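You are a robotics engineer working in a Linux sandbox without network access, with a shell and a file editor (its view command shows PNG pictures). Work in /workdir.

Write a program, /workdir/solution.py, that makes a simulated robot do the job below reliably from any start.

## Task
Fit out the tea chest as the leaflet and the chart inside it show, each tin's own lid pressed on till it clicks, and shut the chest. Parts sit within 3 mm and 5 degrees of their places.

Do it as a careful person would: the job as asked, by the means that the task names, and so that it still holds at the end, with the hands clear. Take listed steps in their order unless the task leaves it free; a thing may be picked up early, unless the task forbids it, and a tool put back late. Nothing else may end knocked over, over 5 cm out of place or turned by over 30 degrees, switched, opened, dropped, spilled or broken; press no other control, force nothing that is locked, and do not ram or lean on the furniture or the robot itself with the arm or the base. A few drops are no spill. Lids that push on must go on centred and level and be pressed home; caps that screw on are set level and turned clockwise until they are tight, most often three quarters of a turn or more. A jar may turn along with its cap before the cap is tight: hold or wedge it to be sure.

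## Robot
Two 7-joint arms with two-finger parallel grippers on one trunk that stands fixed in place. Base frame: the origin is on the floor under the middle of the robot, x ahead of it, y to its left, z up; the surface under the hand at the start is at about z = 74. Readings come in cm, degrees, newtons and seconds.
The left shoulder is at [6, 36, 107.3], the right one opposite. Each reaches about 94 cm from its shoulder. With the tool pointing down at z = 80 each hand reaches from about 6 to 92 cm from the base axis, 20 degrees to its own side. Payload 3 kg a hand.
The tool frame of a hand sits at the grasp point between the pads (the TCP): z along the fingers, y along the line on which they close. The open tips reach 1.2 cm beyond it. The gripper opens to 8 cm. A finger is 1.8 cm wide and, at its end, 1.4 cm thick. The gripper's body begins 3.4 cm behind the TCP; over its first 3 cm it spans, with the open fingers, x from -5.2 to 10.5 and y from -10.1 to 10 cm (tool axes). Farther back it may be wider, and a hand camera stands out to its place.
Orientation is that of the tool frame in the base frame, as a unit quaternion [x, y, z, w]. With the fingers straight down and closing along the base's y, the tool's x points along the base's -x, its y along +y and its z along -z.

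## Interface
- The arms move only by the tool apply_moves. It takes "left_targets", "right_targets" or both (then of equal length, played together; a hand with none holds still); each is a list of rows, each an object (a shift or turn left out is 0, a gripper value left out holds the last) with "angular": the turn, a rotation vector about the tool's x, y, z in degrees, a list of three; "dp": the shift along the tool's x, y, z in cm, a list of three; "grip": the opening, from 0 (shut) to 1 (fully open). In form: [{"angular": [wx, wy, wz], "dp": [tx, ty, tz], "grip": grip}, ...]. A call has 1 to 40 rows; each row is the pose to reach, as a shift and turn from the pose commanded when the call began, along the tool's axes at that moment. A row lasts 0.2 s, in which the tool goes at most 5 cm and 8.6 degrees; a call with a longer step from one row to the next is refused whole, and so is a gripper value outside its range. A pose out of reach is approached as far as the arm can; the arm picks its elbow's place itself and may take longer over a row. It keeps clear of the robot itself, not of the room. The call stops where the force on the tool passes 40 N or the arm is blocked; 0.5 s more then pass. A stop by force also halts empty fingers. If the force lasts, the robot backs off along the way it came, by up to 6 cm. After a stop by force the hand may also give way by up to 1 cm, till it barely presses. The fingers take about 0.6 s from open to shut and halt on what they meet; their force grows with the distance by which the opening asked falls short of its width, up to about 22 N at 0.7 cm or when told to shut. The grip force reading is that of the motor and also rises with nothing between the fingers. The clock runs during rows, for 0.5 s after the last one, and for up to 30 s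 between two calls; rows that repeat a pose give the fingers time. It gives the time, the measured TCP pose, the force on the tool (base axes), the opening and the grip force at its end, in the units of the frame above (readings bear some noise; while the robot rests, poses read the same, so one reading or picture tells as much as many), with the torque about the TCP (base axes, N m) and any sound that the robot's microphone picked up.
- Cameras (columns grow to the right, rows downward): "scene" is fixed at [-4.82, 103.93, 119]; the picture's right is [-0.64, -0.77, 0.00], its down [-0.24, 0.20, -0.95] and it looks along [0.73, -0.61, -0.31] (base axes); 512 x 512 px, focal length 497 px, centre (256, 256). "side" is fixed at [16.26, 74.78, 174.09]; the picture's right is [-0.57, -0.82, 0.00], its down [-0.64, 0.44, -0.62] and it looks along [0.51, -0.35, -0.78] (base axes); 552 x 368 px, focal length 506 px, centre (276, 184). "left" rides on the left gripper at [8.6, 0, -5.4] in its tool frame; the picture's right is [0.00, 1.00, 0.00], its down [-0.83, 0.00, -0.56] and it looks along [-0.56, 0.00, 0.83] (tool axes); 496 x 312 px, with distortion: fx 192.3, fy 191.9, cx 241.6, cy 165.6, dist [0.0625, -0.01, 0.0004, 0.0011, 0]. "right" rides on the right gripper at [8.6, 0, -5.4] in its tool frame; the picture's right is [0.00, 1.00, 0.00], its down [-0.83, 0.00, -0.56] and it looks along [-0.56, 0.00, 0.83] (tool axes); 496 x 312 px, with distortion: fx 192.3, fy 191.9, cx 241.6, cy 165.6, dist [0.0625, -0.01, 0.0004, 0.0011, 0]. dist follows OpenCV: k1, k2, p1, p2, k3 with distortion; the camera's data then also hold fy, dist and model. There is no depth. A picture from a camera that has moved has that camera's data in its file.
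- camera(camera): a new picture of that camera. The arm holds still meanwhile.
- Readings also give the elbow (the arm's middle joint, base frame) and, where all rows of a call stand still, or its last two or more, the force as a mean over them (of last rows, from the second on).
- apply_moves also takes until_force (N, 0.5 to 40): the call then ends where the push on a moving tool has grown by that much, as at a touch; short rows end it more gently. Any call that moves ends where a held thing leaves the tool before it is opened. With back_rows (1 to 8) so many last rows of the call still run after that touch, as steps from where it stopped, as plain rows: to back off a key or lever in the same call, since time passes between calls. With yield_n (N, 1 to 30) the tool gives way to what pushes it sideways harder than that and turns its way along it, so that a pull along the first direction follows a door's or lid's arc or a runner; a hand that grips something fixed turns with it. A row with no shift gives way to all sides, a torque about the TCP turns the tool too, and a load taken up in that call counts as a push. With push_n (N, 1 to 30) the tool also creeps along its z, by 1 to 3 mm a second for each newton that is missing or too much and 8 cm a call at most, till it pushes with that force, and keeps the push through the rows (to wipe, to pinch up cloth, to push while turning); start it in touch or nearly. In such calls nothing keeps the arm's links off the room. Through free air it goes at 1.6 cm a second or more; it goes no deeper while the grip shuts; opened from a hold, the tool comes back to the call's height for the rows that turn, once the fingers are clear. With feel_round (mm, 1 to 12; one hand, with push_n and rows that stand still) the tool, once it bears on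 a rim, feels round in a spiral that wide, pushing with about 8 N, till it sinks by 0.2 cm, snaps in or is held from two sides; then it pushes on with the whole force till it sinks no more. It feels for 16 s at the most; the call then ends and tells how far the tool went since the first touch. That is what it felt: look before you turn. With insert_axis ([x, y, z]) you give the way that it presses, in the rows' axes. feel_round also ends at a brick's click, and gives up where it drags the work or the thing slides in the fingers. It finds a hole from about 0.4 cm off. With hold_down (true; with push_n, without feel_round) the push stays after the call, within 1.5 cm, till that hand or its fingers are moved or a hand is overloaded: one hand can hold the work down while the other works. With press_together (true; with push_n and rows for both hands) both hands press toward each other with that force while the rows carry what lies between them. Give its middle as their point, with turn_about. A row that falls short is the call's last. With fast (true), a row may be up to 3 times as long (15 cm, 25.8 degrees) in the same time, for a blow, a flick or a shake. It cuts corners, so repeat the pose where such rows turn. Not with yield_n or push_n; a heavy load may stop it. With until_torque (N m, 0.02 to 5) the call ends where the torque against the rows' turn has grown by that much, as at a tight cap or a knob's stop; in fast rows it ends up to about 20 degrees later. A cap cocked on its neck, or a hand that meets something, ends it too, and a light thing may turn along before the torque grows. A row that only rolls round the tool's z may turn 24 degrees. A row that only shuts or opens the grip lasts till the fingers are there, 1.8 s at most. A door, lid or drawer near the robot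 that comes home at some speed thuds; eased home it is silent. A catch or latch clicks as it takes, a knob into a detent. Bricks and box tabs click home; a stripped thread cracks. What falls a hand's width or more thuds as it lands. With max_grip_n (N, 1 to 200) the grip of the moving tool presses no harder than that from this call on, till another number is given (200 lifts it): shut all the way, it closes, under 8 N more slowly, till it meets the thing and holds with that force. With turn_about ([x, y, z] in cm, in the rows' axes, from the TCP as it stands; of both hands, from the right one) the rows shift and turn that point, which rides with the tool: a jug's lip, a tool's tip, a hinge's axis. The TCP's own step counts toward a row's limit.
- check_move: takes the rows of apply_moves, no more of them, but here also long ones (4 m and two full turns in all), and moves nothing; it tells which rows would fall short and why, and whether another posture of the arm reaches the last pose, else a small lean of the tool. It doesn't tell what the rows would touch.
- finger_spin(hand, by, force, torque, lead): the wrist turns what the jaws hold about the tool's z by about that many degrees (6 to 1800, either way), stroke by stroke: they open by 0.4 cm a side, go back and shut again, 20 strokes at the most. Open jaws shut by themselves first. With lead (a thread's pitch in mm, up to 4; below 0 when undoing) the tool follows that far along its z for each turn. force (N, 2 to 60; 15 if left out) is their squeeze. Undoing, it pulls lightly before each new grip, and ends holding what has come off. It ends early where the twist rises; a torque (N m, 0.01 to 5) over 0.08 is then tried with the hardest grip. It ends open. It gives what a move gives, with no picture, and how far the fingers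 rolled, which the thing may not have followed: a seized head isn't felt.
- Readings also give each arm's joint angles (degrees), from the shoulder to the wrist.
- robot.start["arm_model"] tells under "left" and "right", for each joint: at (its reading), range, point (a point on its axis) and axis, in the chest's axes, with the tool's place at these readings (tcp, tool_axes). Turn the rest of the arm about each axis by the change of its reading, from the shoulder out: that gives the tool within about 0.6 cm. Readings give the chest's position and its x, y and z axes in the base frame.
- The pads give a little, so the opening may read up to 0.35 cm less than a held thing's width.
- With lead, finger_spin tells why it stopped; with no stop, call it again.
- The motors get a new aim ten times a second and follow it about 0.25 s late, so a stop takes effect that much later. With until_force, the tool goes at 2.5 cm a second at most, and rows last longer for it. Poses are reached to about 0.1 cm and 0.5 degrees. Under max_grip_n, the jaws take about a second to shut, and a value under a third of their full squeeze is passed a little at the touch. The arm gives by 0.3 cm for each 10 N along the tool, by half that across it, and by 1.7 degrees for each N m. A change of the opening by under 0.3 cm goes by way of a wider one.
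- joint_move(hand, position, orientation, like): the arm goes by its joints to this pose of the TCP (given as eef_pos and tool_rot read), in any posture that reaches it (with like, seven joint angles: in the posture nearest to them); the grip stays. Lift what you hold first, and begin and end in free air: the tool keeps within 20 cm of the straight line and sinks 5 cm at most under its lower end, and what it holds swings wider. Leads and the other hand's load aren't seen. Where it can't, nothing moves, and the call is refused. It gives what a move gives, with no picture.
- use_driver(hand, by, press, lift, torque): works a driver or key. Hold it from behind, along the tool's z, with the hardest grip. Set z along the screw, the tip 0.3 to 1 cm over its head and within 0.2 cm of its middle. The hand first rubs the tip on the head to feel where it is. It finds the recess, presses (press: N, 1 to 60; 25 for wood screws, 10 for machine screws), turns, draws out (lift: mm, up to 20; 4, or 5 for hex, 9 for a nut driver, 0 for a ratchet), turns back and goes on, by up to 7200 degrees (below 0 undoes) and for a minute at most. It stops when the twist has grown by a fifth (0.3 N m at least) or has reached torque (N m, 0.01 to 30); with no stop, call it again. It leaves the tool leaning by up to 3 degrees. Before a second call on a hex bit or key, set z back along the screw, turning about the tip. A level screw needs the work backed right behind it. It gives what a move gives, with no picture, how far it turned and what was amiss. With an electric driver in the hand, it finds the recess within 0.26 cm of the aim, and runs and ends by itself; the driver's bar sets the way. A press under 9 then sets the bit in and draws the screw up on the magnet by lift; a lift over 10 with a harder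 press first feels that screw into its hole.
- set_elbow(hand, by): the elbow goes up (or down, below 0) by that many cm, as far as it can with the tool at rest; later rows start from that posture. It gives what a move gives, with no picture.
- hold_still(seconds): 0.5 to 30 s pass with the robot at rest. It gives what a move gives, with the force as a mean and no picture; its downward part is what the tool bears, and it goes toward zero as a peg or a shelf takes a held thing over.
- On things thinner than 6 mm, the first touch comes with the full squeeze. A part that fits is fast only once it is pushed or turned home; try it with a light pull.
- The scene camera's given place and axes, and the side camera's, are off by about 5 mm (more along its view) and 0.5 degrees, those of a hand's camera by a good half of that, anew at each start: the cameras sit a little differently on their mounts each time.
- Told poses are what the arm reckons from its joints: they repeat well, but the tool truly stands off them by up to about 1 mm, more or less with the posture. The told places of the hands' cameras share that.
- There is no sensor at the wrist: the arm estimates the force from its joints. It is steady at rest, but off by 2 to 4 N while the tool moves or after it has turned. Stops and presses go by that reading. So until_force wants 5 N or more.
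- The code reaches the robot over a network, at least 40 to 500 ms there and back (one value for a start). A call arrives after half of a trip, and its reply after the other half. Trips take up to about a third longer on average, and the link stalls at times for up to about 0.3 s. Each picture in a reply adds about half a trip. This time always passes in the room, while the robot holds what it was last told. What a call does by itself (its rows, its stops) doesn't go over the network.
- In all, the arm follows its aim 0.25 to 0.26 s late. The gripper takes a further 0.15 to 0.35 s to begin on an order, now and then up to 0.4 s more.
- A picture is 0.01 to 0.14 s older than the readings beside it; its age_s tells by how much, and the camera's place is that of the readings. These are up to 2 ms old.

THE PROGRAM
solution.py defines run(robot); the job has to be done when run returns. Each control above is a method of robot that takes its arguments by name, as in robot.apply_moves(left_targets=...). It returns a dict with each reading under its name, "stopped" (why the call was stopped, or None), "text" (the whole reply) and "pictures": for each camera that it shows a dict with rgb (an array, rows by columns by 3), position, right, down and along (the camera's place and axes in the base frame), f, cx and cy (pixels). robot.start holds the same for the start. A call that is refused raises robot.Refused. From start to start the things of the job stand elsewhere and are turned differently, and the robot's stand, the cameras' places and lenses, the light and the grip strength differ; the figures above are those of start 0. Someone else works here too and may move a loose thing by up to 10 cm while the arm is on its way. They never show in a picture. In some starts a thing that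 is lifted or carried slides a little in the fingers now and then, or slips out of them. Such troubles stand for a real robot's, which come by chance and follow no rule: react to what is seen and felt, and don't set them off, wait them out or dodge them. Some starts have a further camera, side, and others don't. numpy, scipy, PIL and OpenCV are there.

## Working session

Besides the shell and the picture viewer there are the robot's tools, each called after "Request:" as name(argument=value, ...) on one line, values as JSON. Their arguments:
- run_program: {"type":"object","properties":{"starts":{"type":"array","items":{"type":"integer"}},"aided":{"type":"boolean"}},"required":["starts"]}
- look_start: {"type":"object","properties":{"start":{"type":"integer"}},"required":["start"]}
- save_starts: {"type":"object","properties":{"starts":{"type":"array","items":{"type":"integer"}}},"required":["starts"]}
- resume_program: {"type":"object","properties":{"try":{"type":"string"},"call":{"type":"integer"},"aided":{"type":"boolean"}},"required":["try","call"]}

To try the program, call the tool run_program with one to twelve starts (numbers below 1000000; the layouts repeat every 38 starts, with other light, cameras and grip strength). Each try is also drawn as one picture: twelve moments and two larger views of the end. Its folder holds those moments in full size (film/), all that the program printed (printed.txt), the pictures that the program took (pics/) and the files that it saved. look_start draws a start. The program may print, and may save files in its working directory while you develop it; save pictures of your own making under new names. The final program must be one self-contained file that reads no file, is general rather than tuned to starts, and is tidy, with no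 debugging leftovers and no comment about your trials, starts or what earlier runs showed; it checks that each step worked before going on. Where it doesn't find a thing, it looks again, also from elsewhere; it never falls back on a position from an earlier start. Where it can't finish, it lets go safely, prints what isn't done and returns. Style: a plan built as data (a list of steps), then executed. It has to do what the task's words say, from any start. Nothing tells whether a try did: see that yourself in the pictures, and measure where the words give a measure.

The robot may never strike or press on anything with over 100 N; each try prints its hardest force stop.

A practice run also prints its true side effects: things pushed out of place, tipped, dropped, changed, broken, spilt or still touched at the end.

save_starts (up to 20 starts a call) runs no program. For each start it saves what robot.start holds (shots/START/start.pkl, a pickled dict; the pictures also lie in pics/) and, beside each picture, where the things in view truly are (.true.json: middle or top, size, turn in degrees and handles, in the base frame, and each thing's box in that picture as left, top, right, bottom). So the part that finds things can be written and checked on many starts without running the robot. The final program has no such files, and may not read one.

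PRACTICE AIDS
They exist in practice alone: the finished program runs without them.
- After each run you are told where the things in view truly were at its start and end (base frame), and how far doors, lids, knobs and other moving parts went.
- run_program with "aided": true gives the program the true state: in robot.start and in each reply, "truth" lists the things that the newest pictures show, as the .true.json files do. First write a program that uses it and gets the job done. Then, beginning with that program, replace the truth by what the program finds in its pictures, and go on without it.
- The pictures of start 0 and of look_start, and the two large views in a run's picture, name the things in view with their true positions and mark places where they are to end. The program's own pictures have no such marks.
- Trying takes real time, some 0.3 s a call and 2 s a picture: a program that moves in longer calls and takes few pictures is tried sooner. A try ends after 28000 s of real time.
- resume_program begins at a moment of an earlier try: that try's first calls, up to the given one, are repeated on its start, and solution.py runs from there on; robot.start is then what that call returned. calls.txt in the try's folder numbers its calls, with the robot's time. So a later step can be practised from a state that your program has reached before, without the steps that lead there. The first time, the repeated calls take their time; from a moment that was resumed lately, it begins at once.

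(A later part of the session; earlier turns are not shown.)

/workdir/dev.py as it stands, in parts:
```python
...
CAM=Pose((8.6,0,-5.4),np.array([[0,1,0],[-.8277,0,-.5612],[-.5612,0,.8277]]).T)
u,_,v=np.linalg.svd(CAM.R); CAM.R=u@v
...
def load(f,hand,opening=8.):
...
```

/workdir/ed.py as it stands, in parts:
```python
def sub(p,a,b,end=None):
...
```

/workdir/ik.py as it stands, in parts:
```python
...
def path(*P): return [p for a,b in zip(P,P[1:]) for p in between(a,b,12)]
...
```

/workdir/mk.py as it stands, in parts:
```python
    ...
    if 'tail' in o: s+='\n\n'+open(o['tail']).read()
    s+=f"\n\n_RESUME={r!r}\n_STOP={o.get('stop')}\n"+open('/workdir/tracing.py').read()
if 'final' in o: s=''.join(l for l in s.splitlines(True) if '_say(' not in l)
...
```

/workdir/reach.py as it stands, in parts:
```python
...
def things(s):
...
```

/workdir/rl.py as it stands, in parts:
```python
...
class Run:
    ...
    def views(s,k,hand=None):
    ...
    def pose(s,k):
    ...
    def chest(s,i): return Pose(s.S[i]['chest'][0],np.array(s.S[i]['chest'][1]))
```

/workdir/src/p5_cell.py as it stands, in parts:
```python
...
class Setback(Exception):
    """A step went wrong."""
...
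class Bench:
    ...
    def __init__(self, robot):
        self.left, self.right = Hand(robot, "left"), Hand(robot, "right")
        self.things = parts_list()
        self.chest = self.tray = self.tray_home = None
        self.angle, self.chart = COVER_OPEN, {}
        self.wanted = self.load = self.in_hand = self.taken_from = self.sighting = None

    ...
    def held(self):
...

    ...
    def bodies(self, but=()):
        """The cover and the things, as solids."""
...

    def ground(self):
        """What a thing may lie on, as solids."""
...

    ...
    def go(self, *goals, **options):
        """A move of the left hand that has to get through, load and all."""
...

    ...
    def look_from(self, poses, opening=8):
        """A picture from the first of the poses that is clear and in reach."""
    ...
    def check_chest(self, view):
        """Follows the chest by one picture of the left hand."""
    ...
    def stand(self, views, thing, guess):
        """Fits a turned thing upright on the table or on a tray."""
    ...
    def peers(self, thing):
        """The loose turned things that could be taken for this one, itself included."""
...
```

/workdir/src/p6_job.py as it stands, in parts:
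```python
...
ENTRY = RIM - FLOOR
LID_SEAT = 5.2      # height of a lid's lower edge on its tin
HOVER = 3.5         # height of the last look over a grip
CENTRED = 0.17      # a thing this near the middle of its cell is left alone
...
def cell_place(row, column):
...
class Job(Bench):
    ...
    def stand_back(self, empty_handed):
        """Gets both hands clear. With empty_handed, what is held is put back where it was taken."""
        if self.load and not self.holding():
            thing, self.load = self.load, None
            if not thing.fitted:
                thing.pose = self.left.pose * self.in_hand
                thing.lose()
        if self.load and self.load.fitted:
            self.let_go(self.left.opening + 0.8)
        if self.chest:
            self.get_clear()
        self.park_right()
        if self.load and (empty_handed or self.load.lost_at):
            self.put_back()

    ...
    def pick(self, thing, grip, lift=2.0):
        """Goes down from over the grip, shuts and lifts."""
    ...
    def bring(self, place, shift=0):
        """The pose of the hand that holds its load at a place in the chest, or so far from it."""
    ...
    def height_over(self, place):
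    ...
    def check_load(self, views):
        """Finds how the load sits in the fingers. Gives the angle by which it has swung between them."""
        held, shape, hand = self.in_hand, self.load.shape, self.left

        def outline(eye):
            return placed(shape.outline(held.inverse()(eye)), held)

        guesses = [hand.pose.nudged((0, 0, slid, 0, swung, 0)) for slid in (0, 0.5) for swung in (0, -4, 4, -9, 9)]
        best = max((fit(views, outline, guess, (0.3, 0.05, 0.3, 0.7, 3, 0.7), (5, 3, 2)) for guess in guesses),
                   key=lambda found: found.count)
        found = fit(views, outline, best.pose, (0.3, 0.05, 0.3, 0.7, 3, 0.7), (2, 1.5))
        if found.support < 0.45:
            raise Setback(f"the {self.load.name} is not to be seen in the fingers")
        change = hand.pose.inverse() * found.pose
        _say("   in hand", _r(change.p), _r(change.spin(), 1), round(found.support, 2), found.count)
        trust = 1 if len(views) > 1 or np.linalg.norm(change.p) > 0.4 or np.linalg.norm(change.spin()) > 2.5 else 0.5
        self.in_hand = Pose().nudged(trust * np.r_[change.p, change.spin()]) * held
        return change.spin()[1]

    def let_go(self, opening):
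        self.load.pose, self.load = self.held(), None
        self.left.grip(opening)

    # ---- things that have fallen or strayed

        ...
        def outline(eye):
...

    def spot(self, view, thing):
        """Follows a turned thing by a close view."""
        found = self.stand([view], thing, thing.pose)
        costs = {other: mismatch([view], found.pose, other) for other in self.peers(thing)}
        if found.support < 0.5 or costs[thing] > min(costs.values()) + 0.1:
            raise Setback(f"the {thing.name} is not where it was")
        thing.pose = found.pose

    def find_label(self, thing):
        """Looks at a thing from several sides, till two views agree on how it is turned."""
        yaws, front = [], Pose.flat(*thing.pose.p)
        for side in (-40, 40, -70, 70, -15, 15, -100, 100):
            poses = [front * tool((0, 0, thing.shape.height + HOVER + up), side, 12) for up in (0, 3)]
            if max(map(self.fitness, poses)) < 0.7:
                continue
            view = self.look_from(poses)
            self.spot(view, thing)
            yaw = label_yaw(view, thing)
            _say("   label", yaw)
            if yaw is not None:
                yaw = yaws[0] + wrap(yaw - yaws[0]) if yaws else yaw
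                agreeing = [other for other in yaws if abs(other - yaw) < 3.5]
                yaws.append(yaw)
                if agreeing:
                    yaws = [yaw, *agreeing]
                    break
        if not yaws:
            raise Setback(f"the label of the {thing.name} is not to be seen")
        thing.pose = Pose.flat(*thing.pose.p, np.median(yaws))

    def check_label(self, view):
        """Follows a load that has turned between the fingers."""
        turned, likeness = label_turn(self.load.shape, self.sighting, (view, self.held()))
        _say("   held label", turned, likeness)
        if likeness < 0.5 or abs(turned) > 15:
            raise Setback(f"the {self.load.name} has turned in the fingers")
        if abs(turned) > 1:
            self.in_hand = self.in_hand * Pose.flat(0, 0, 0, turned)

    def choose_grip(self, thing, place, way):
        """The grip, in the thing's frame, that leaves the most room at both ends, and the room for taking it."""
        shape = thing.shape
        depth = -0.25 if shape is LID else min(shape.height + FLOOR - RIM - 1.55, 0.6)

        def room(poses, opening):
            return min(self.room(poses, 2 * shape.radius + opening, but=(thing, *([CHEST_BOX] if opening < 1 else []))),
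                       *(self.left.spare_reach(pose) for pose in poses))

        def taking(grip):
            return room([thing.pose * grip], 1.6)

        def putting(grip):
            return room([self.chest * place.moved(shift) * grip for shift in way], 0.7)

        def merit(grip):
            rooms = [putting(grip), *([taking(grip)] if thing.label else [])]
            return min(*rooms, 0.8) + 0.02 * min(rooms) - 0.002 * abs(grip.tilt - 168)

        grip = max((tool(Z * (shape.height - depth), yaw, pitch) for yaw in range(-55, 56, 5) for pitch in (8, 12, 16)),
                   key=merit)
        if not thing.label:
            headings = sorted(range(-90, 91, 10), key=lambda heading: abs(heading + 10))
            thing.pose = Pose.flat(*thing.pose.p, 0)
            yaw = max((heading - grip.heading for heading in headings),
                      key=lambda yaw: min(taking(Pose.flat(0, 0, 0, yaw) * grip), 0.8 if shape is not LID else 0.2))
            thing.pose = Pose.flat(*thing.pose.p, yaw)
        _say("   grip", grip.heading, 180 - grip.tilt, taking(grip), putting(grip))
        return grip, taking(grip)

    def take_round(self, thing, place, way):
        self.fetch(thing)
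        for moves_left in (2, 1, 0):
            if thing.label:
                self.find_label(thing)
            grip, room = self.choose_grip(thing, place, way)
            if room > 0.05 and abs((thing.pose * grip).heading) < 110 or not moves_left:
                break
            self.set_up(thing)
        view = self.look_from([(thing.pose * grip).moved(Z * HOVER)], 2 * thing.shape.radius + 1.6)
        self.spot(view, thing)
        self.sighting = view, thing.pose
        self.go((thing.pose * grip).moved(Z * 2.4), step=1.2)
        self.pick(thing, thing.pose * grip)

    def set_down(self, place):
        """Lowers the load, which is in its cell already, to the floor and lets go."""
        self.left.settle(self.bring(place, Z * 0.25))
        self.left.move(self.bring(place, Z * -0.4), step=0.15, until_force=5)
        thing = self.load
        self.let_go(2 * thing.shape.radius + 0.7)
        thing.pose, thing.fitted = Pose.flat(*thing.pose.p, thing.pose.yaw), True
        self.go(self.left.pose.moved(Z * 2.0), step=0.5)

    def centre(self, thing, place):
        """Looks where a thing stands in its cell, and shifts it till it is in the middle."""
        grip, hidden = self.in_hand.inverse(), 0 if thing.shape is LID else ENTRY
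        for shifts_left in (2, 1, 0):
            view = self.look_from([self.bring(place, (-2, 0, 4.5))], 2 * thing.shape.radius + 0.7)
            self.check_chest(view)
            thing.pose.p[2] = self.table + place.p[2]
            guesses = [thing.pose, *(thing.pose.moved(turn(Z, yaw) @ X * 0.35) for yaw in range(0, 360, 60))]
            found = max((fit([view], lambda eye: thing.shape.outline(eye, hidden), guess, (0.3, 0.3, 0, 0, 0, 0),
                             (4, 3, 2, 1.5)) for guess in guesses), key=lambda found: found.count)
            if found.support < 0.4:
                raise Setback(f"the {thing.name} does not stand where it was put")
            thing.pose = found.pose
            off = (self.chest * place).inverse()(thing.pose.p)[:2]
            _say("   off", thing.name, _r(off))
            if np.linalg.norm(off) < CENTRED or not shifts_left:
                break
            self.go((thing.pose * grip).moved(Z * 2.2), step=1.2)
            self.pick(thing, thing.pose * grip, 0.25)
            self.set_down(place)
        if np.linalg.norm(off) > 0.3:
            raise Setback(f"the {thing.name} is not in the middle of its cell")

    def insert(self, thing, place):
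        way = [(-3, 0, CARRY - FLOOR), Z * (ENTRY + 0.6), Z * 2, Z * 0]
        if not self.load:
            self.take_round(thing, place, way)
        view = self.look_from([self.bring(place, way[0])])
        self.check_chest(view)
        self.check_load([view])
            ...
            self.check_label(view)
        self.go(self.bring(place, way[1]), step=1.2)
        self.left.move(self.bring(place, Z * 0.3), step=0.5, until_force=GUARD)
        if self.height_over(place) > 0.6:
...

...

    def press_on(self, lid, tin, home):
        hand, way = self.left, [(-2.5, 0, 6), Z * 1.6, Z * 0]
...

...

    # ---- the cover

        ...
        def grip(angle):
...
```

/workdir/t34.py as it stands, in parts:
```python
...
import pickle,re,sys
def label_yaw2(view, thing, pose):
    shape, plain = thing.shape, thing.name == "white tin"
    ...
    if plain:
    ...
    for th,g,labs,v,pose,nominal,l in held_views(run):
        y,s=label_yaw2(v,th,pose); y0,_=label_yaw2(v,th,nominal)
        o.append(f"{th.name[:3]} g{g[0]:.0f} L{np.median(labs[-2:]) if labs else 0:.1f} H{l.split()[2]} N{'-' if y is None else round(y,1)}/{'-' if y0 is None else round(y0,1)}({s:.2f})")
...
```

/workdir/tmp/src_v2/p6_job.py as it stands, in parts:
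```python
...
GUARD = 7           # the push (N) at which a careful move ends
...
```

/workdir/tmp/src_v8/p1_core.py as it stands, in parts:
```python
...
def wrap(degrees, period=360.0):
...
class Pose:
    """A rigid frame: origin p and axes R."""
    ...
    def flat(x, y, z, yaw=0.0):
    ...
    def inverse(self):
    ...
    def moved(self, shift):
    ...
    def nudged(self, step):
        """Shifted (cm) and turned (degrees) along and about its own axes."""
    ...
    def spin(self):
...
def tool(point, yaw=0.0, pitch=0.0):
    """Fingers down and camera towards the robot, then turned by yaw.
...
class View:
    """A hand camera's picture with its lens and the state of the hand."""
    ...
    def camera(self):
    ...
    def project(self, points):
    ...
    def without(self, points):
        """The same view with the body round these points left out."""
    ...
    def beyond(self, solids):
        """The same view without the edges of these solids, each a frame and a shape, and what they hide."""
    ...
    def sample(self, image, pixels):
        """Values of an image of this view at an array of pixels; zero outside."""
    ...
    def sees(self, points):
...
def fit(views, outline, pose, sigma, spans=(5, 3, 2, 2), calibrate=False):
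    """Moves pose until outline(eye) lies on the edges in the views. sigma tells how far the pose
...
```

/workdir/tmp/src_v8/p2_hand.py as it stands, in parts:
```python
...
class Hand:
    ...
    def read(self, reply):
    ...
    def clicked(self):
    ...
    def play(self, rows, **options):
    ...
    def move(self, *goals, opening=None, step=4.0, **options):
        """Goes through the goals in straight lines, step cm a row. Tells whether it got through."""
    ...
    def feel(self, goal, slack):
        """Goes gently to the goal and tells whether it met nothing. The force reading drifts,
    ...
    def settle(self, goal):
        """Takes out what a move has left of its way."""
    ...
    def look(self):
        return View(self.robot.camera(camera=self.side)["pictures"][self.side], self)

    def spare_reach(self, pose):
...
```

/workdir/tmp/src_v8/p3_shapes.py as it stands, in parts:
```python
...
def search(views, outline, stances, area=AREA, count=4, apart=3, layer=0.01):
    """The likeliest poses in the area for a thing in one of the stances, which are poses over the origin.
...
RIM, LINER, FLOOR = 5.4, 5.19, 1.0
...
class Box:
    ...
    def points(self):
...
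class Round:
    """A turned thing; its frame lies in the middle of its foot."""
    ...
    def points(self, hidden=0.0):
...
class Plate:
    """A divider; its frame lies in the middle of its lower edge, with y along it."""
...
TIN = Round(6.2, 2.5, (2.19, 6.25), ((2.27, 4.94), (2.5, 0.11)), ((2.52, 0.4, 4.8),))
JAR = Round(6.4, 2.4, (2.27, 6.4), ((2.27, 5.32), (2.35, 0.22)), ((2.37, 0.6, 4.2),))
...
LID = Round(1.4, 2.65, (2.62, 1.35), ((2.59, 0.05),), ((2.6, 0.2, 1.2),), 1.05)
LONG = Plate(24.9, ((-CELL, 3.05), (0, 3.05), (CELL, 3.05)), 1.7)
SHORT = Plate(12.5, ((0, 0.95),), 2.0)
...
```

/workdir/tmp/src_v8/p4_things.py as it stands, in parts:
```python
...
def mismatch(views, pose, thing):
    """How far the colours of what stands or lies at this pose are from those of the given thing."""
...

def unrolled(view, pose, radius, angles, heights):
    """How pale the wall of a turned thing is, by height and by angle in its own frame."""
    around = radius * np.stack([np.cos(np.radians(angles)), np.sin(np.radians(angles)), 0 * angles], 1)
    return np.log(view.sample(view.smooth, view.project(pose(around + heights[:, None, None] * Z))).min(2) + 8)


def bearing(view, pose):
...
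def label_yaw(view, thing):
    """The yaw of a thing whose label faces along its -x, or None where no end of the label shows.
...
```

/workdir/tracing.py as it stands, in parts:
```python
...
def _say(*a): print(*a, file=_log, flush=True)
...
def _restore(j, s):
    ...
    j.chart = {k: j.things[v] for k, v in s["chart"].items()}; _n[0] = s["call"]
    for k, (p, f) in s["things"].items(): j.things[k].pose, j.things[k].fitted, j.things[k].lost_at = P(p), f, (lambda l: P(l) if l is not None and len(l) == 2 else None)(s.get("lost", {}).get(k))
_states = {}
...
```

View /workdir/tmp/a.png

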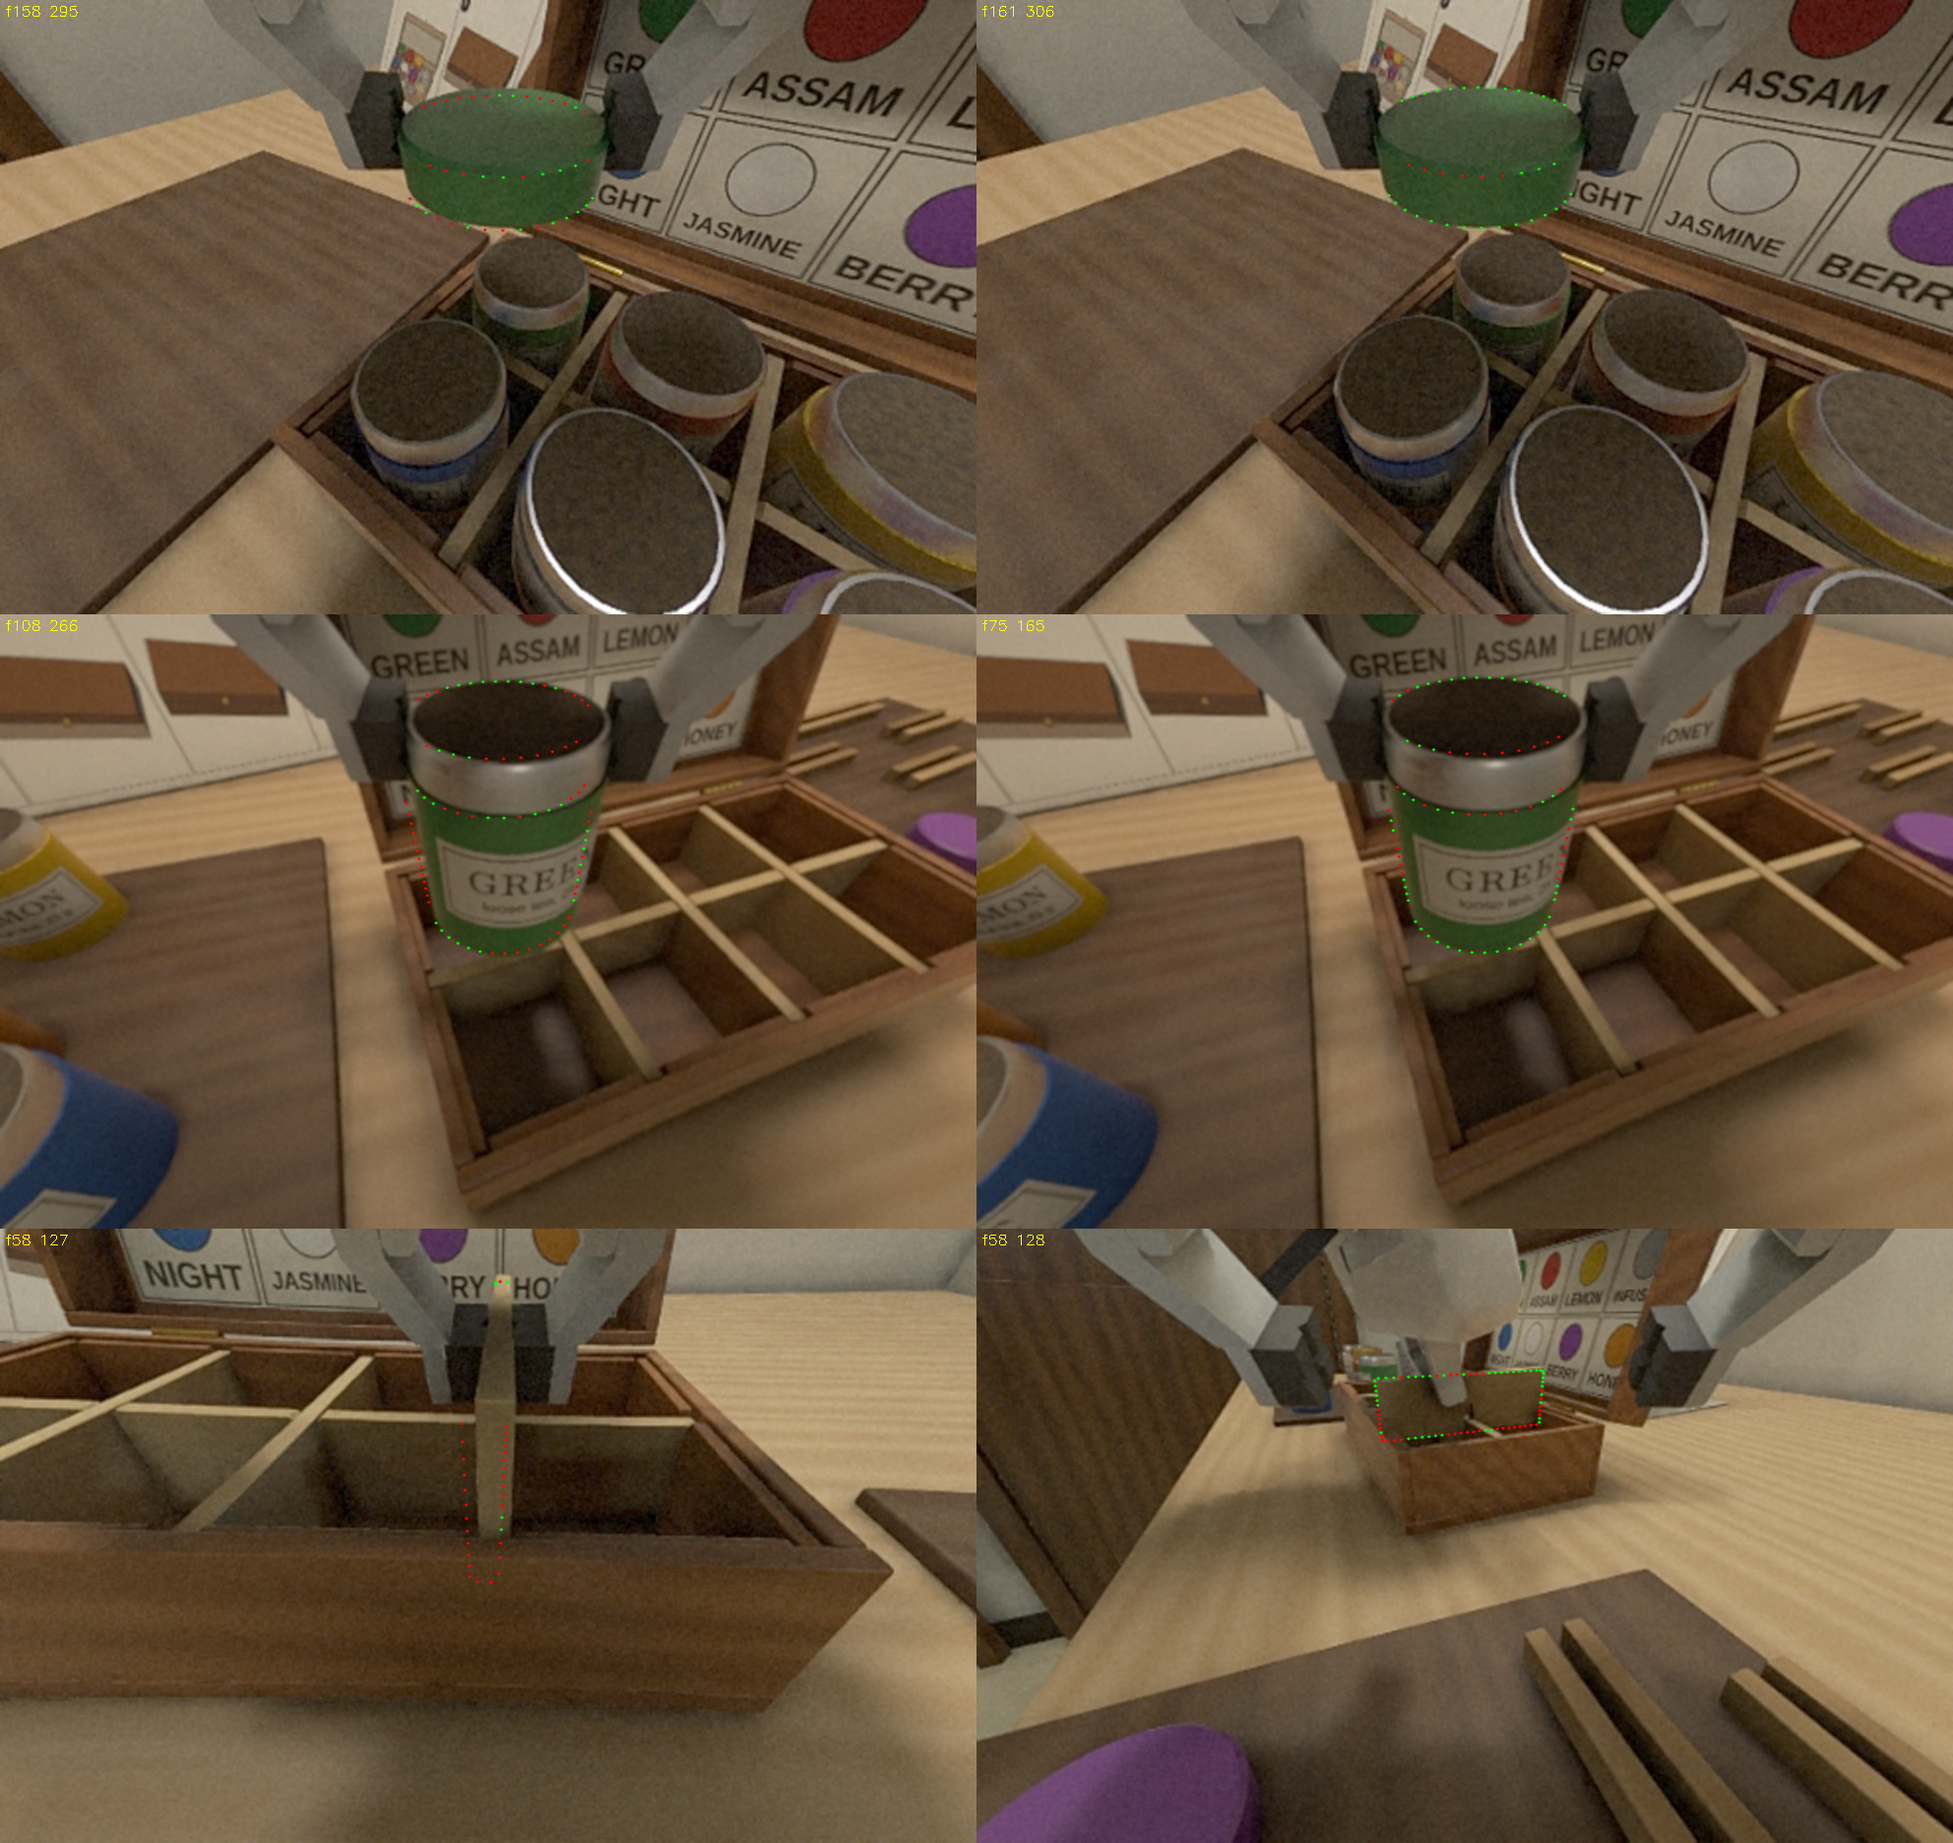

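```bash
cd /workdir && cat > t35.py <<'E'
from dev import *
import pickle,re,sys
for run in sorted(sum((glob.glob(f'runs/{p}*') for p in sys.argv[1:]),[])):
    L=open(run+'/log.txt').read().split('\n'); st=pickle.load(open(run+'/states.pkl','rb'))
    fs=sorted(f for f in glob.glob(run+'/pics/*.png') if not os.path.basename(f).startswith('000'))
    nums=[int(l.split()[0]) for l in L if l.split()[2:3]==['look']]; name=dict(zip(nums,fs[-len(nums):])); D=[]
    for l in L:
        w=l.split()
        if len(w)>3 and w[1]=='l' and w[0].isdigit():
            if w[2]!='look': p=np.array(eval(re.search(r' p(\[[^\]]*\])',l).group(1))); last=w[2]
            else:
                d=json.load(open(name[int(w[0])][:-4]+'.json')); u,_,v=np.linalg.svd(np.array([d[k] for k in ("right","down","along")],float).T)
                q=(Pose(d['position'],u@v)*CAM.inverse()).p; D.append((np.linalg.norm(q-p),int(w[0]),np.round(q-p,2),last,d.get('age_s')))
    print(run,np.percentile([d[0] for d in D],[50,90,99]).round(2),[d[1:] for d in sorted(D,key=lambda d:-d[0])[:4]],[d[1:] for d in D if d[1] in (295,266,127)])
E
python t35.py 032; cat runs/032_start14/pics/$(ls runs/032_start14/pics | grep json | tail -1)
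```

```text
runs/032_start11 [0.13 0.21 0.23] [(28, array([ 0.12, -0.13,  0.14]), 'travel<look_from<sweep', 0.03), (343, array([ 0.13, -0.14,  0.12]), 'travel<look_from<centre', 0.014), (172, array([ 0.09, -0.1 ,  0.19]), 'travel<look_from<centre', 0.019), (134, array([-0.01, -0.21,  0.1 ]), 'travel<look_from<slide_tray', 0.022)] []
runs/032_start12 [0.14 0.21 0.27] [(7, array([-0.14, -0.22,  0.09]), 'find_chest<look_round<carry_out', 0.02), (411, array([-0.01, -0.19,  0.2 ]), 'travel<look_from<centre', 0.032), (30, array([-0.06, -0.22,  0.13]), 'travel<look_from<sweep', 0.03), (311, array([-0.03, -0.21,  0.15]), 'travel<look_from<find_label', 0.045)] [(127, array([ 0.01, -0.09,  0.04]), 'start_divider<fit_divider<carry_out', 0.044), (295, array([-0.09, -0.09,  0.03]), 'travel<look_from<take_round', 0.039)]
runs/032_start14 [0.15 0.21 0.24] [(92, array([ 0.13, -0.2 , -0.03]), 'travel<fit_divider<carry_out', 0.015), (295, array([ 0.11, -0.02,  0.21]), 'travel<look_from<press_on', 0.013), (387, array([ 0.1 , -0.17,  0.12]), 'travel<look_from<centre', 0.014), (397, array([ 0.01, -0.14,  0.18]), 'travel<look_from<centre', 0.021)] [(266, array([-0.01, -0.09,  0.1 ]), 'travel<look_from<centre', 0.045), (295, array([ 0.11, -0.02,  0.21]), 'travel<look_from<press_on', 0.013)]
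runs/032_start16 [0.14 0.18 0.21] [(238, array([-0.11, -0.13,  0.13]), 'travel<look_from<sweep', 0.104), (174, array([-0.13, -0.12,  0.11]), 'travel<look_from<sweep', 0.12), (17, array([-0.12, -0.11,  0.12]), 'travel<look_from<calibrate', 0.126), (285, array([-0.14, -0.11,  0.08]), 'travel<look_from<sweep', 0.095)] [(266, array([-0.11, -0.11,  0.12]), 'travel<look_from<insert', 0.097), (295, array([-0.05, -0.07,  0.1 ]), 'travel<look_from<look_over', 0.118)]
runs/032_start17 [0.1  0.17 0.22] [(158, array([-0.12,  0.19,  0.  ]), 'travel<look_from<find_label', 0.046), (328, array([0.05, 0.09, 0.19]), 'travel<look_from<centre', 0.042), (362, array([0.06, 0.05, 0.19]), 'travel<look_from<centre', 0.029), (353, array([0.07, 0.11, 0.15]), 'travel<look_from<press_on', 0.05)] [(295, array([0.07, 0.01, 0.08]), 'travel<look_from<find_label', 0.034)]
runs/032_start18 [0.1  0.13 0.17] [(249, array([ 0.14, -0.06,  0.11]), 'travel<look_from<find_label', 0.084), (178, array([ 0.03, -0.11,  0.13]), 'travel<look_from<centre', 0.102), (197, array([ 0.1 , -0.02,  0.13]), 'travel<look_from<centre', 0.071), (7, array([ 0.09, -0.11,  0.1 ]), 'find_chest<look_round<carry_out', 0.079)] [(266, array([0.04, 0.11, 0.05]), 'travel<look_from<find_label', 0.091), (295, array([ 0.1 , -0.04,  0.03]), 'travel<look_from<centre', 0.097)]
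{"position": [53.81, 18.47, 92.89], "right": [-0.3805, 0.9248, -0.0018], "down": [0.5152, 0.2137, 0.83], "along": [0.768, 0.3149, -0.5577], "f": 192.3, "cx": 241.6, "cy": 165.6, "fy": 191.9, "dist": [0.0625, -0.01, 0.0004, 0.0011, 0], "model": "radial", "age_s": 0.033}
```

```bash
cd /workdir && cp -r src tmp/src_v9 && python - <<'E'
from ed import sub
sub('p2','''        return View(self.robot.camera(camera=self.side)["pictures"][self.side], self)
''','''        reply = self.robot.camera(camera=self.side)
        self.read(reply)
        return View(reply["pictures"][self.side], self)
''')
sub('p3','LONG = Plate(','''SEALED_TIN = Round(6.6, 2.65, (2.62, 6.55), ((2.59, 5.25), (2.5, 0.11)), ((2.6, 5.4, 6.4), (2.52, 0.4, 4.8)))
LONG = Plate(''')
sub('p4','def unrolled(view','''def label_yaw(view, thing, pose):
    """How far a thing is turned from this pose, which has its label facing along -x; None where no end of the label
    shows. On the white tin only the label's printed frame stands out, and the print tells which end that is."""
    shape, plain = thing.shape, thing.name == "white tin"
    angles = np.degrees(np.arctan2(*pose.inverse()(view.camera.p)[1::-1])) + np.arange(-60, 60.1, 0.5)
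    around = shape.walls[-1][0] * np.stack([np.cos(np.radians(angles)), np.sin(np.radians(angles)), 0 * angles], 1)

    def wall(*heights):
        return pose(around + np.arange(*heights)[:, None, None] * Z)

    def paleness(points):
        return np.log(view.sample(view.smooth, view.project(points)).min(2) + 8)

    band = wall(1.7, 3.4 if shape is JAR else 3.9, 0.08)
    paper, seen = paleness(band), view.sees(band)
    at = [paper[:, k:k + len(angles) - 32] for k in range(0, 33, 8)]
    if plain:
        marks = [np.minimum(at[1], at[3]) - at[2]]
    else:
        marks = [(at[3] - np.maximum(at[0], at[1])) / 4, (at[1] - np.maximum(at[3], at[4])) / 4]
    scores = cv2.GaussianBlur(np.percentile(marks * (seen[:, 8:-24] & seen[:, 24:-8]), 35, axis=1), (13, 1), 1.5)
    falling, end = np.unravel_index(scores.argmax(), scores.shape)
    if scores.max() < 0.025 or not 4 < end < scores.shape[1] - 5:
        return None
    if plain:
        rough = np.abs(np.diff(paleness(wall(1.0, 4.7, 0.15)), 2, axis=0))
        falling = rough[:, max(end - 32, 0):end + 8].mean() > rough[:, end + 24:end + 64].mean()
    return wrap(angles[end + 16] - (thing.label if falling else -thing.label) - 180)
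''','')
sub('p5','self.taken_from = self.sighting = None','self.taken_from = None')
sub('p6','''HOVER = 3.5 ''','''PEEP = 3.4          # a thing lifted so far shows its label and is still in its cell
HOVER = 3.5 ''')
sub('p6','''        if self.load and self.load.fitted:
            self.let_go''','''        if self.load and self.load.fitted:
            self.left.feel(self.left.pose.moved(Z * (self.table + FLOOR - 0.3 - self.held().p[2])), 0.6)
            self.let_go''')
sub('p6','''        self.in_hand = Pose().nudged(trust * np.r_[change.p, change.spin()]) * held
''','''        self.in_hand = Pose().nudged(trust * np.r_[change.p, change.spin()]) * held
        turned = label_yaw(views[0], self.load, found.pose * held) if self.load.label else None
        if self.load.label: _say("   held label", turned, 1)
        if turned is not None:
            if abs(turned) > 15:
                raise Setback(f"the {self.load.name} has turned in the fingers")
            self.in_hand = self.in_hand * Pose.flat(0, 0, 0, turned)
''')
sub('p6','''    def spot(self, view, thing):''','''    def spot(self, thing, poses, opening=8):
        """Follows a turned thing by a close view, and gives that."""
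        view = self.look_from(poses, opening).beyond(self.bodies([thing]))
        found = self.stand([view], thing, thing.pose)
        costs = {other: mismatch([view], found.pose, other) for other in self.peers(thing)}
        if found.support < 0.5 or found.count < 15 or costs[thing] > min(costs.values()) + 0.1:
            raise Setback(f"the {thing.name} is not where it was")
        thing.pose = found.pose
        return view

''','    def find_label')
sub('p6','''            view = self.look_from(poses)
            self.spot(view, thing)
            yaw = label_yaw(view, thing)
''','''            view = self.spot(thing, poses)
            yaw = label_yaw(view, thing, Pose(thing.pose.p))
''')
sub('p6','    def check_label(self','','    def choose_grip')
sub('p6','''        grip = max((tool(Z * (shape.height - depth), yaw, pitch) for yaw in range(-55, 56, 5) for pitch in (8, 12, 16)),
                   key=merit)''','''        grip = max((tool(Z * (shape.height - depth), side * yaw, pitch)
                    for side in (-1, 1) for yaw in range(30, 56, 5) for pitch in (8, 12, 16)), key=merit)''')
sub('p6','''        """The grip, in the thing's frame, that leaves the most room at both ends, and the room for taking it."""''',
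'''        """The grip, in the thing's frame, that leaves the most room at both ends, and the room for taking it.
        It comes from one side, so that the camera sees an end of the label."""''')
sub('p6','''        view = self.look_from([(thing.pose * grip).moved(Z * HOVER)], 2 * thing.shape.radius + 1.6)
        self.spot(view, thing)
        self.sighting = view, thing.pose
''','''        self.spot(thing, [(thing.pose * grip).moved(Z * HOVER)], 2 * thing.shape.radius + 1.6)
''')
sub('p6','    def set_down(self, place):','''    def set_down(self, place):
        """Lowers the load to the floor of its cell and lets go."""
        hand, thing = self.left, self.load
        hand.move(self.bring(place, Z * 0.3), step=0.5, until_force=GUARD)
        if self.height_over(place) > 0.6:
            raise Setback(f"the {thing.name} missed its cell")
        hand.settle(self.bring(place, Z * 0.25))
        hand.move(self.bring(place, Z * -0.4), step=0.15, until_force=5)
        self.let_go(2 * thing.shape.radius + 0.7)
        thing.pose, thing.fitted = Pose.flat(*thing.pose.p, thing.pose.yaw), True
        self.go(hand.pose.moved(Z * 2.0), step=0.5)

    def reseat(self, place):
        """Lifts the load within its cell, sees how it sits in the fingers, and sets it down afresh."""
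        self.go(self.left.pose.moved(Z * 0.3), self.bring(place, Z * PEEP), step=0.7)
        self.check_load([self.left.look().beyond(self.bodies() + self.ground())])
        self.set_down(place)

''','    def centre(')
sub('p6','''        grip, hidden = self.in_hand.inverse(), 0 if thing.shape is LID else ENTRY
        for shifts_left in (2, 1, 0):
''','''        for shifts_left in (2, 1, 0):
''')
sub('p6','thing.shape.outline(eye, hidden), guess','thing.shape.outline(eye, ENTRY), guess')
sub('p6','''            self.go((thing.pose * grip).moved(Z * 2.2), step=1.2)
            self.pick(thing, thing.pose * grip, 0.25)
            self.set_down(place)
''','''            grip = Pose(thing.pose.p - (self.chest * place).p) * self.bring(place)
            self.go(grip.moved(Z * 2.2), step=1.2)
            self.pick(thing, grip, 0.2)
            self.reseat(place)
''')
sub('p6','''        if thing.label:
            self.check_label(view)
        self.go(self.bring(place, way[1]), step=1.2)
        self.left.move(self.bring(place, Z * 0.3), step=0.5, until_force=GUARD)
        if self.height_over(place) > 0.6:
            raise Setback(f"the {thing.name} missed its cell")
''','''        self.go(self.bring(place, way[1]), step=1.2)
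''')
sub('p6','    def press_on(self','''    def press_on(self, lid, tin, place):
        """Presses a lid on its tin till it clicks. From then on the two are one thing, which the hand holds."""
        hand, home, way = self.left, place.moved(Z * LID_SEAT), [(-2.5, 0, 6), Z * 1.6, Z * 0, Z * PEEP]
        if not self.load:
            self.take_round(lid, home, way)
        view = self.look_from([self.bring(home, way[0])])
        self.check_chest(view)
        self.check_load([view])
        tin.pose = fit([view.without(self.held()(LID.points()))], lambda eye: TIN.outline(eye, ENTRY), tin.pose,
                       (0.2, 0.2, 0, 0, 0, 0), (3, 2, 1.5)).pose
        off = self.chest.inverse()(tin.pose.p) - place.p
        seat = home.moved(off * (1 - 0.08 / max(np.linalg.norm(off), 0.08)))
        self.go(self.bring(seat, way[1]), step=1.2)
        hand.settle(self.bring(seat, way[1]))
        hand.move(self.bring(seat, Z * -0.8), step=0.2, until_force=GUARD)
        if not hand.clicked():
            hand.play([{}], push_n=15, feel_round=4, insert_axis=(-Z @ hand.pose.R).tolist())
        if not hand.clicked():
            raise Setback(f"the {lid.name} did not click")
        del self.things[lid.name]
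        tin.shape, tin.pose = SEALED_TIN, Pose((*self.held().p[:2], self.table + FLOOR), self.chest.R)
        self.load, self.in_hand = tin, hand.pose.inverse() * tin.pose

    def fit_lid(self, tea):
        tin = self.things[f"{tea} tin"]
        place = cell_place(*next(cell for cell, thing in self.chart.items() if thing is tin))
        if tin.shape is not SEALED_TIN:
            self.press_on(self.things[f"{tea} lid"], tin, place)
            self.reseat(place)
        self.centre(tin, place)

''','    # ---- the cover')
E
grep -n "unrolled\|bearing\|label_turn\|sighting" src/*.py; grep -n "def pick" -A8 src/p6_job.py; sed -n 1,84p src/p1_core.py
```

```text
116:    def pick(self, thing, grip, lift=2.0):
117-        """Goes down from over the grip, shuts and lifts."""
118-        hand = self.left
119-        self.go(grip, step=0.5, until_force=GUARD)
120-        held = hand.pose.inverse() * thing.pose
121-        self.seize(thing, held.moved(-Y * held(Z * thing.shape.height)[1]), 2 * thing.shape.radius, 0.6)
122-        self.go(hand.pose.moved(Z * lift), step=0.7)
123-
124-    def seize(self, thing, in_hand, width, slack):
"""Fits out the tea chest: dividers, then tins, honey jar and infuser by the chart, then the lids, and shuts it.

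The left hand does the work. It finds each thing by fitting the thing's outline to the pictures of its camera.
The right hand draws the parts tray into reach, lends its camera, and helps to turn over what has fallen.
PLAN, at the end, lists the steps. A step that goes wrong is tried again after a fresh look at the table.
Lengths are in cm and angles in degrees.
"""
import copy
import functools
import itertools
from dataclasses import dataclass

import cv2
import numpy as np
from scipy.ndimage import uniform_filter
from scipy.optimize import linear_sum_assignment
from scipy.spatial.transform import Rotation

X, Y, Z = np.eye(3)


# ------------------------------------------------------------------ geometry

def unit(v):
    v = np.asarray(v, float)
    return v / np.linalg.norm(v, axis=-1, keepdims=True)


def turn(axis, degrees):
    return Rotation.from_rotvec(unit(axis) * np.radians(degrees)).as_matrix()


def wrap(degrees, period=360.0):
    return (degrees + period / 2) % period - period / 2


class Pose:
    """A rigid frame: origin p and axes R."""

    def __init__(self, p=(0, 0, 0), R=np.eye(3)):
        self.p, self.R = np.array(p, float), R

    @staticmethod
    def flat(x, y, z, yaw=0.0):
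        return Pose((x, y, z), turn(Z, yaw))

    def __call__(self, points):
        return np.asarray(points, float) @ self.R.T + self.p

    def __mul__(self, other):
        return Pose(self(other.p), self.R @ other.R)

    def inverse(self):
        return Pose(-self.R.T @ self.p, self.R.T)

    def moved(self, shift):
        return Pose(self.p + shift, self.R)

    def nudged(self, step):
        """Shifted (cm) and turned (degrees) along and about its own axes."""
        return self * Pose(step[:3], Rotation.from_rotvec(step[3:], degrees=True).as_matrix())

    def spin(self):
        return Rotation.from_matrix(self.R).as_rotvec(degrees=True)

    @property
    def yaw(self):
        return np.degrees(np.arctan2(self.R[1, 0], self.R[0, 0]))

    @property
    def heading(self):
        """The yaw of a tool pose, as tool() takes it."""
        return np.degrees(np.arctan2(-self.R[0, 1] - self.R[1, 0], self.R[1, 1] - self.R[0, 0]))

    @property
    def tilt(self):
        return np.degrees(np.arccos(np.clip(self.R[2, 2], -1, 1)))


def tool(point, yaw=0.0, pitch=0.0):
    """Fingers down and camera towards the robot, then turned by yaw.
    A positive pitch points the fingers away from the camera's side."""
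    return Pose(point, turn(Z, yaw) @ np.diag([-1.0, 1.0, -1.0]) @ turn(Y, -pitch))
```

```bash
cd /workdir && grep -n "grip = Pose(thing.pose.p" src/p6_job.py && python - <<'E'
from ed import sub
sub('p6','grip = Pose(thing.pose.p - (self.chest * place).p) * self.bring(place)','grip = thing.pose * self.in_hand.inverse()')
sub('tracing.py','''    for k, (p, f) in s["things"].items(): j''','''    for k in [k for k in j.things if k not in s["things"]]: del j.things[k]; j.things[k.replace("lid", "tin")].shape = SEALED_TIN
    for k, (p, f) in s["things"].items(): j''')
s=open('t34.py').read()
s=s.replace("y,s=label_yaw2(v,th,pose); y0,_=label_yaw2(v,th,nominal)","y0,s=label_yaw2(v,th,pose); y=label_yaw(v,th,pose)")
s=s.replace("def label_yaw2(","""def unrolled(view, pose, radius, angles, heights):
    around = radius * np.stack([np.cos(np.radians(angles)), np.sin(np.radians(angles)), 0 * angles], 1)
    return np.log(view.sample(view.smooth, view.project(pose(around + heights[:, None, None] * Z))).min(2) + 8)
def bearing(view, pose):
    return np.degrees(np.arctan2(*pose.inverse()(view.camera.p)[1::-1]))
def label_yaw2(""")
open('t34.py','w').write(s)
E
python mk.py && python t34.py 032_start11 032_start12 032_start17 023_start6; sed -n '/---- tins, jar/,/---- the cover/p' src/p6_job.py
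```

```text
561:            grip = Pose(thing.pose.p - (self.chest * place).p) * self.bring(place)
023_start6 gre g-20 L-13.8 H-1.0 N-0.0/-0.5(0.21) | red g40 L0.3 H-0.5 N-0.6/-0.6(0.37) | yel g-40 L14.7 H-1.0 N0.3/0.3(0.37) | blu g-20 L-14.7 H0.5 N0.9/0.4(0.12) | whi g-45 L0.3 H-0.5 N0.6/0.1(0.28) | pur g-45 L14.5 H-1.5 N-0.5/-0.5(0.16) | hon g-45 L-0.1 H-0.5 N1.7/2.2(0.37)
032_start11 gre g-20 L-15.9 H2.5 N2.9/1.9(0.18) | red g-40 L-0.4 H-1.0 N-0.1/-0.1(0.31) | yel g-40 L14.3 H0.0 N-0.0/-0.5(0.33) | blu g-20 L-15.0 H1.0 N0.4/-0.6(0.10) | whi g-45 L-0.3 H0.0 N0.1/0.1(0.23) | pur g-45 L13.8 H-0.5 N-1.0/-1.0(0.18) | hon g-45 L-0.3 H0.5 N1.2/1.7(0.27)
032_start12 gre g-20 L-14.9 H2.5 N2.8/1.8(0.17) | red g-40 L0.6 H3.0 N0.3/-0.2(0.30) | yel g-40 L14.7 H2.0 N0.4/-0.1(0.33) | blu g-20 L-14.7 H3.5 N1.3/0.3(0.10) | whi g-45 L0.2 H1.5 N0.6/0.1(0.26) | pur g-45 L14.3 H1.5 N-0.3/-0.8(0.17) | hon g-45 L0.3 H2.0 N2.2/2.2(0.34)
032_start17 gre g-20 L-14.8 H0.0 N4.0/3.0(0.11) | red g-40 L0.6 H-0.5 N1.5/1.0(0.30) | yel g-40 L14.9 H0.5 N0.4/-0.1(0.34) | blu g-20 L-14.8 H0.5 N1.7/1.2(0.05) | whi g-45 L0.3 H-0.5 N0.4/-0.1(0.26) | pur g-45 L14.5 H0.0 N0.5/0.5(0.17) | hon g-45 L0.2 H0.0 N1.2/1.7(0.32)
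    # ---- tins, jar, infuser and lids

    def spot(self, thing, poses, opening=8):
        """Follows a turned thing by a close view, and gives that."""
        view = self.look_from(poses, opening).beyond(self.bodies([thing]))
        found = self.stand([view], thing, thing.pose)
        costs = {other: mismatch([view], found.pose, other) for other in self.peers(thing)}
        if found.support < 0.5 or found.count < 15 or costs[thing] > min(costs.values()) + 0.1:
            raise Setback(f"the {thing.name} is not where it was")
        thing.pose = found.pose
        return view

    def find_label(self, thing):
        """Looks at a thing from several sides, till two views agree on how it is turned."""
        yaws, front = [], Pose.flat(*thing.pose.p)
        for side in (-40, 40, -70, 70, -15, 15, -100, 100):
            poses = [front * tool((0, 0, thing.shape.height + HOVER + up), side, 12) for up in (0, 3)]
            if max(map(self.fitness, poses)) < 0.7:
                continue
            view = self.spot(thing, poses)
            yaw = label_yaw(view, thing, Pose(thing.pose.p))
            _say("   label", yaw)
            if yaw is not None:
                yaw = yaws[0] + wrap(yaw - yaws[0]) if yaws else yaw
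                agreeing = [other for other in yaws if abs(other - yaw) < 3.5]
                yaws.append(yaw)
                if agreeing:
                    yaws = [yaw, *agreeing]
                    break
        if not yaws:
            raise Setback(f"the label of the {thing.name} is not to be seen")
        thing.pose = Pose.flat(*thing.pose.p, np.median(yaws))

    def choose_grip(self, thing, place, way):
        """The grip, in the thing's frame, that leaves the most room at both ends, and the room for taking it.
        It comes from one side, so that the camera sees an end of the label."""
        shape = thing.shape
        depth = -0.25 if shape is LID else min(shape.height + FLOOR - RIM - 1.55, 0.6)

        def room(poses, opening):
            return min(self.room(poses, 2 * shape.radius + opening, but=(thing, *([CHEST_BOX] if opening < 1 else []))),
                       *(self.left.spare_reach(pose) for pose in poses))

        def taking(grip):
            return room([thing.pose * grip], 1.6)

        def putting(grip):
            return room([self.chest * place.moved(shift) * grip for shift in way], 0.7)

        def merit(grip):
            rooms = [putting(grip), *([taking(grip)] if thing.label else [])]
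            return min(*rooms, 0.8) + 0.02 * min(rooms) - 0.002 * abs(grip.tilt - 168)

        grip = max((tool(Z * (shape.height - depth), side * yaw, pitch)
                    for side in (-1, 1) for yaw in range(30, 56, 5) for pitch in (8, 12, 16)), key=merit)
        if not thing.label:
            headings = sorted(range(-90, 91, 10), key=lambda heading: abs(heading + 10))
            thing.pose = Pose.flat(*thing.pose.p, 0)
            yaw = max((heading - grip.heading for heading in headings),
                      key=lambda yaw: min(taking(Pose.flat(0, 0, 0, yaw) * grip), 0.8 if shape is not LID else 0.2))
            thing.pose = Pose.flat(*thing.pose.p, yaw)
        _say("   grip", grip.heading, 180 - grip.tilt, taking(grip), putting(grip))
        return grip, taking(grip)

    def take_round(self, thing, place, way):
        self.fetch(thing)
        for moves_left in (2, 1, 0):
            if thing.label:
                self.find_label(thing)
            grip, room = self.choose_grip(thing, place, way)
            if room > 0.05 and abs((thing.pose * grip).heading) < 110 or not moves_left:
                break
            self.set_up(thing)
        self.spot(thing, [(thing.pose * grip).moved(Z * HOVER)], 2 * thing.shape.radius + 1.6)
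        self.go((thing.pose * grip).moved(Z * 2.4), step=1.2)
        self.pick(thing, thing.pose * grip)

    def set_down(self, place):
        """Lowers the load to the floor of its cell and lets go."""
        hand, thing = self.left, self.load
        hand.move(self.bring(place, Z * 0.3), step=0.5, until_force=GUARD)
        if self.height_over(place) > 0.6:
            raise Setback(f"the {thing.name} missed its cell")
        hand.settle(self.bring(place, Z * 0.25))
        hand.move(self.bring(place, Z * -0.4), step=0.15, until_force=5)
        self.let_go(2 * thing.shape.radius + 0.7)
        thing.pose, thing.fitted = Pose.flat(*thing.pose.p, thing.pose.yaw), True
        self.go(hand.pose.moved(Z * 2.0), step=0.5)

    def reseat(self, place):
        """Lifts the load within its cell, sees how it sits in the fingers, and sets it down afresh."""
        self.go(self.left.pose.moved(Z * 0.3), self.bring(place, Z * PEEP), step=0.7)
        self.check_load([self.left.look().beyond(self.bodies() + self.ground())])
        self.set_down(place)

    def centre(self, thing, place):
        """Looks where a thing stands in its cell, and shifts it till it is in the middle."""
        for shifts_left in (2, 1, 0):
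            view = self.look_from([self.bring(place, (-2, 0, 4.5))], 2 * thing.shape.radius + 0.7)
            self.check_chest(view)
            thing.pose.p[2] = self.table + place.p[2]
            guesses = [thing.pose, *(thing.pose.moved(turn(Z, yaw) @ X * 0.35) for yaw in range(0, 360, 60))]
            found = max((fit([view], lambda eye: thing.shape.outline(eye, ENTRY), guess, (0.3, 0.3, 0, 0, 0, 0),
                             (4, 3, 2, 1.5)) for guess in guesses), key=lambda found: found.count)
            if found.support < 0.4:
                raise Setback(f"the {thing.name} does not stand where it was put")
            thing.pose = found.pose
            off = (self.chest * place).inverse()(thing.pose.p)[:2]
            _say("   off", thing.name, _r(off))
            if np.linalg.norm(off) < CENTRED or not shifts_left:
                break
            grip = thing.pose * self.in_hand.inverse()
            self.go(grip.moved(Z * 2.2), step=1.2)
            self.pick(thing, grip, 0.2)
            self.reseat(place)
            raise Setback(f"the {thing.name} is not in the middle of its cell")

    def insert(self, thing, place):
        way = [(-3, 0, CARRY - FLOOR), Z * (ENTRY + 0.6), Z * 2, Z * 0]
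        if not self.load:
            self.take_round(thing, place, way)
        view = self.look_from([self.bring(place, way[0])])
        self.check_chest(view)
        self.check_load([view])
        self.go(self.bring(place, way[1]), step=1.2)
        self.set_down(place)

    def fit_item(self, cell):
        thing, place = self.chart[cell], cell_place(*cell)
        if not thing.fitted:
            self.insert(thing, place)
        self.centre(thing, place)

    def press_on(self, lid, tin, place):
        """Presses a lid on its tin till it clicks. From then on the two are one thing, which the hand holds."""
        hand, home, way = self.left, place.moved(Z * LID_SEAT), [(-2.5, 0, 6), Z * 1.6, Z * 0, Z * PEEP]
        if not self.load:
            self.take_round(lid, home, way)
        view = self.look_from([self.bring(home, way[0])])
        self.check_chest(view)
        self.check_load([view])
        tin.pose = fit([view.without(self.held()(LID.points()))], lambda eye: TIN.outline(eye, ENTRY), tin.pose,
                       (0.2, 0.2, 0, 0, 0, 0), (3, 2, 1.5)).pose
        off = self.chest.inverse()(tin.pose.p) - place.p
        seat = home.moved(off * (1 - 0.08 / max(np.linalg.norm(off), 0.08)))
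        self.go(self.bring(seat, way[1]), step=1.2)
        hand.settle(self.bring(seat, way[1]))
        hand.move(self.bring(seat, Z * -0.8), step=0.2, until_force=GUARD)
        if not hand.clicked():
            hand.play([{}], push_n=15, feel_round=4, insert_axis=(-Z @ hand.pose.R).tolist())
        if not hand.clicked():
            raise Setback(f"the {lid.name} did not click")
        del self.things[lid.name]
        tin.shape, tin.pose = SEALED_TIN, Pose((*self.held().p[:2], self.table + FLOOR), self.chest.R)
        self.load, self.in_hand = tin, hand.pose.inverse() * tin.pose

    def fit_lid(self, tea):
        tin = self.things[f"{tea} tin"]
        place = cell_place(*next(cell for cell, thing in self.chart.items() if thing is tin))
        if tin.shape is not SEALED_TIN:
            self.press_on(self.things[f"{tea} lid"], tin, place)
            self.reseat(place)
        self.centre(tin, place)

    # ---- the cover
```

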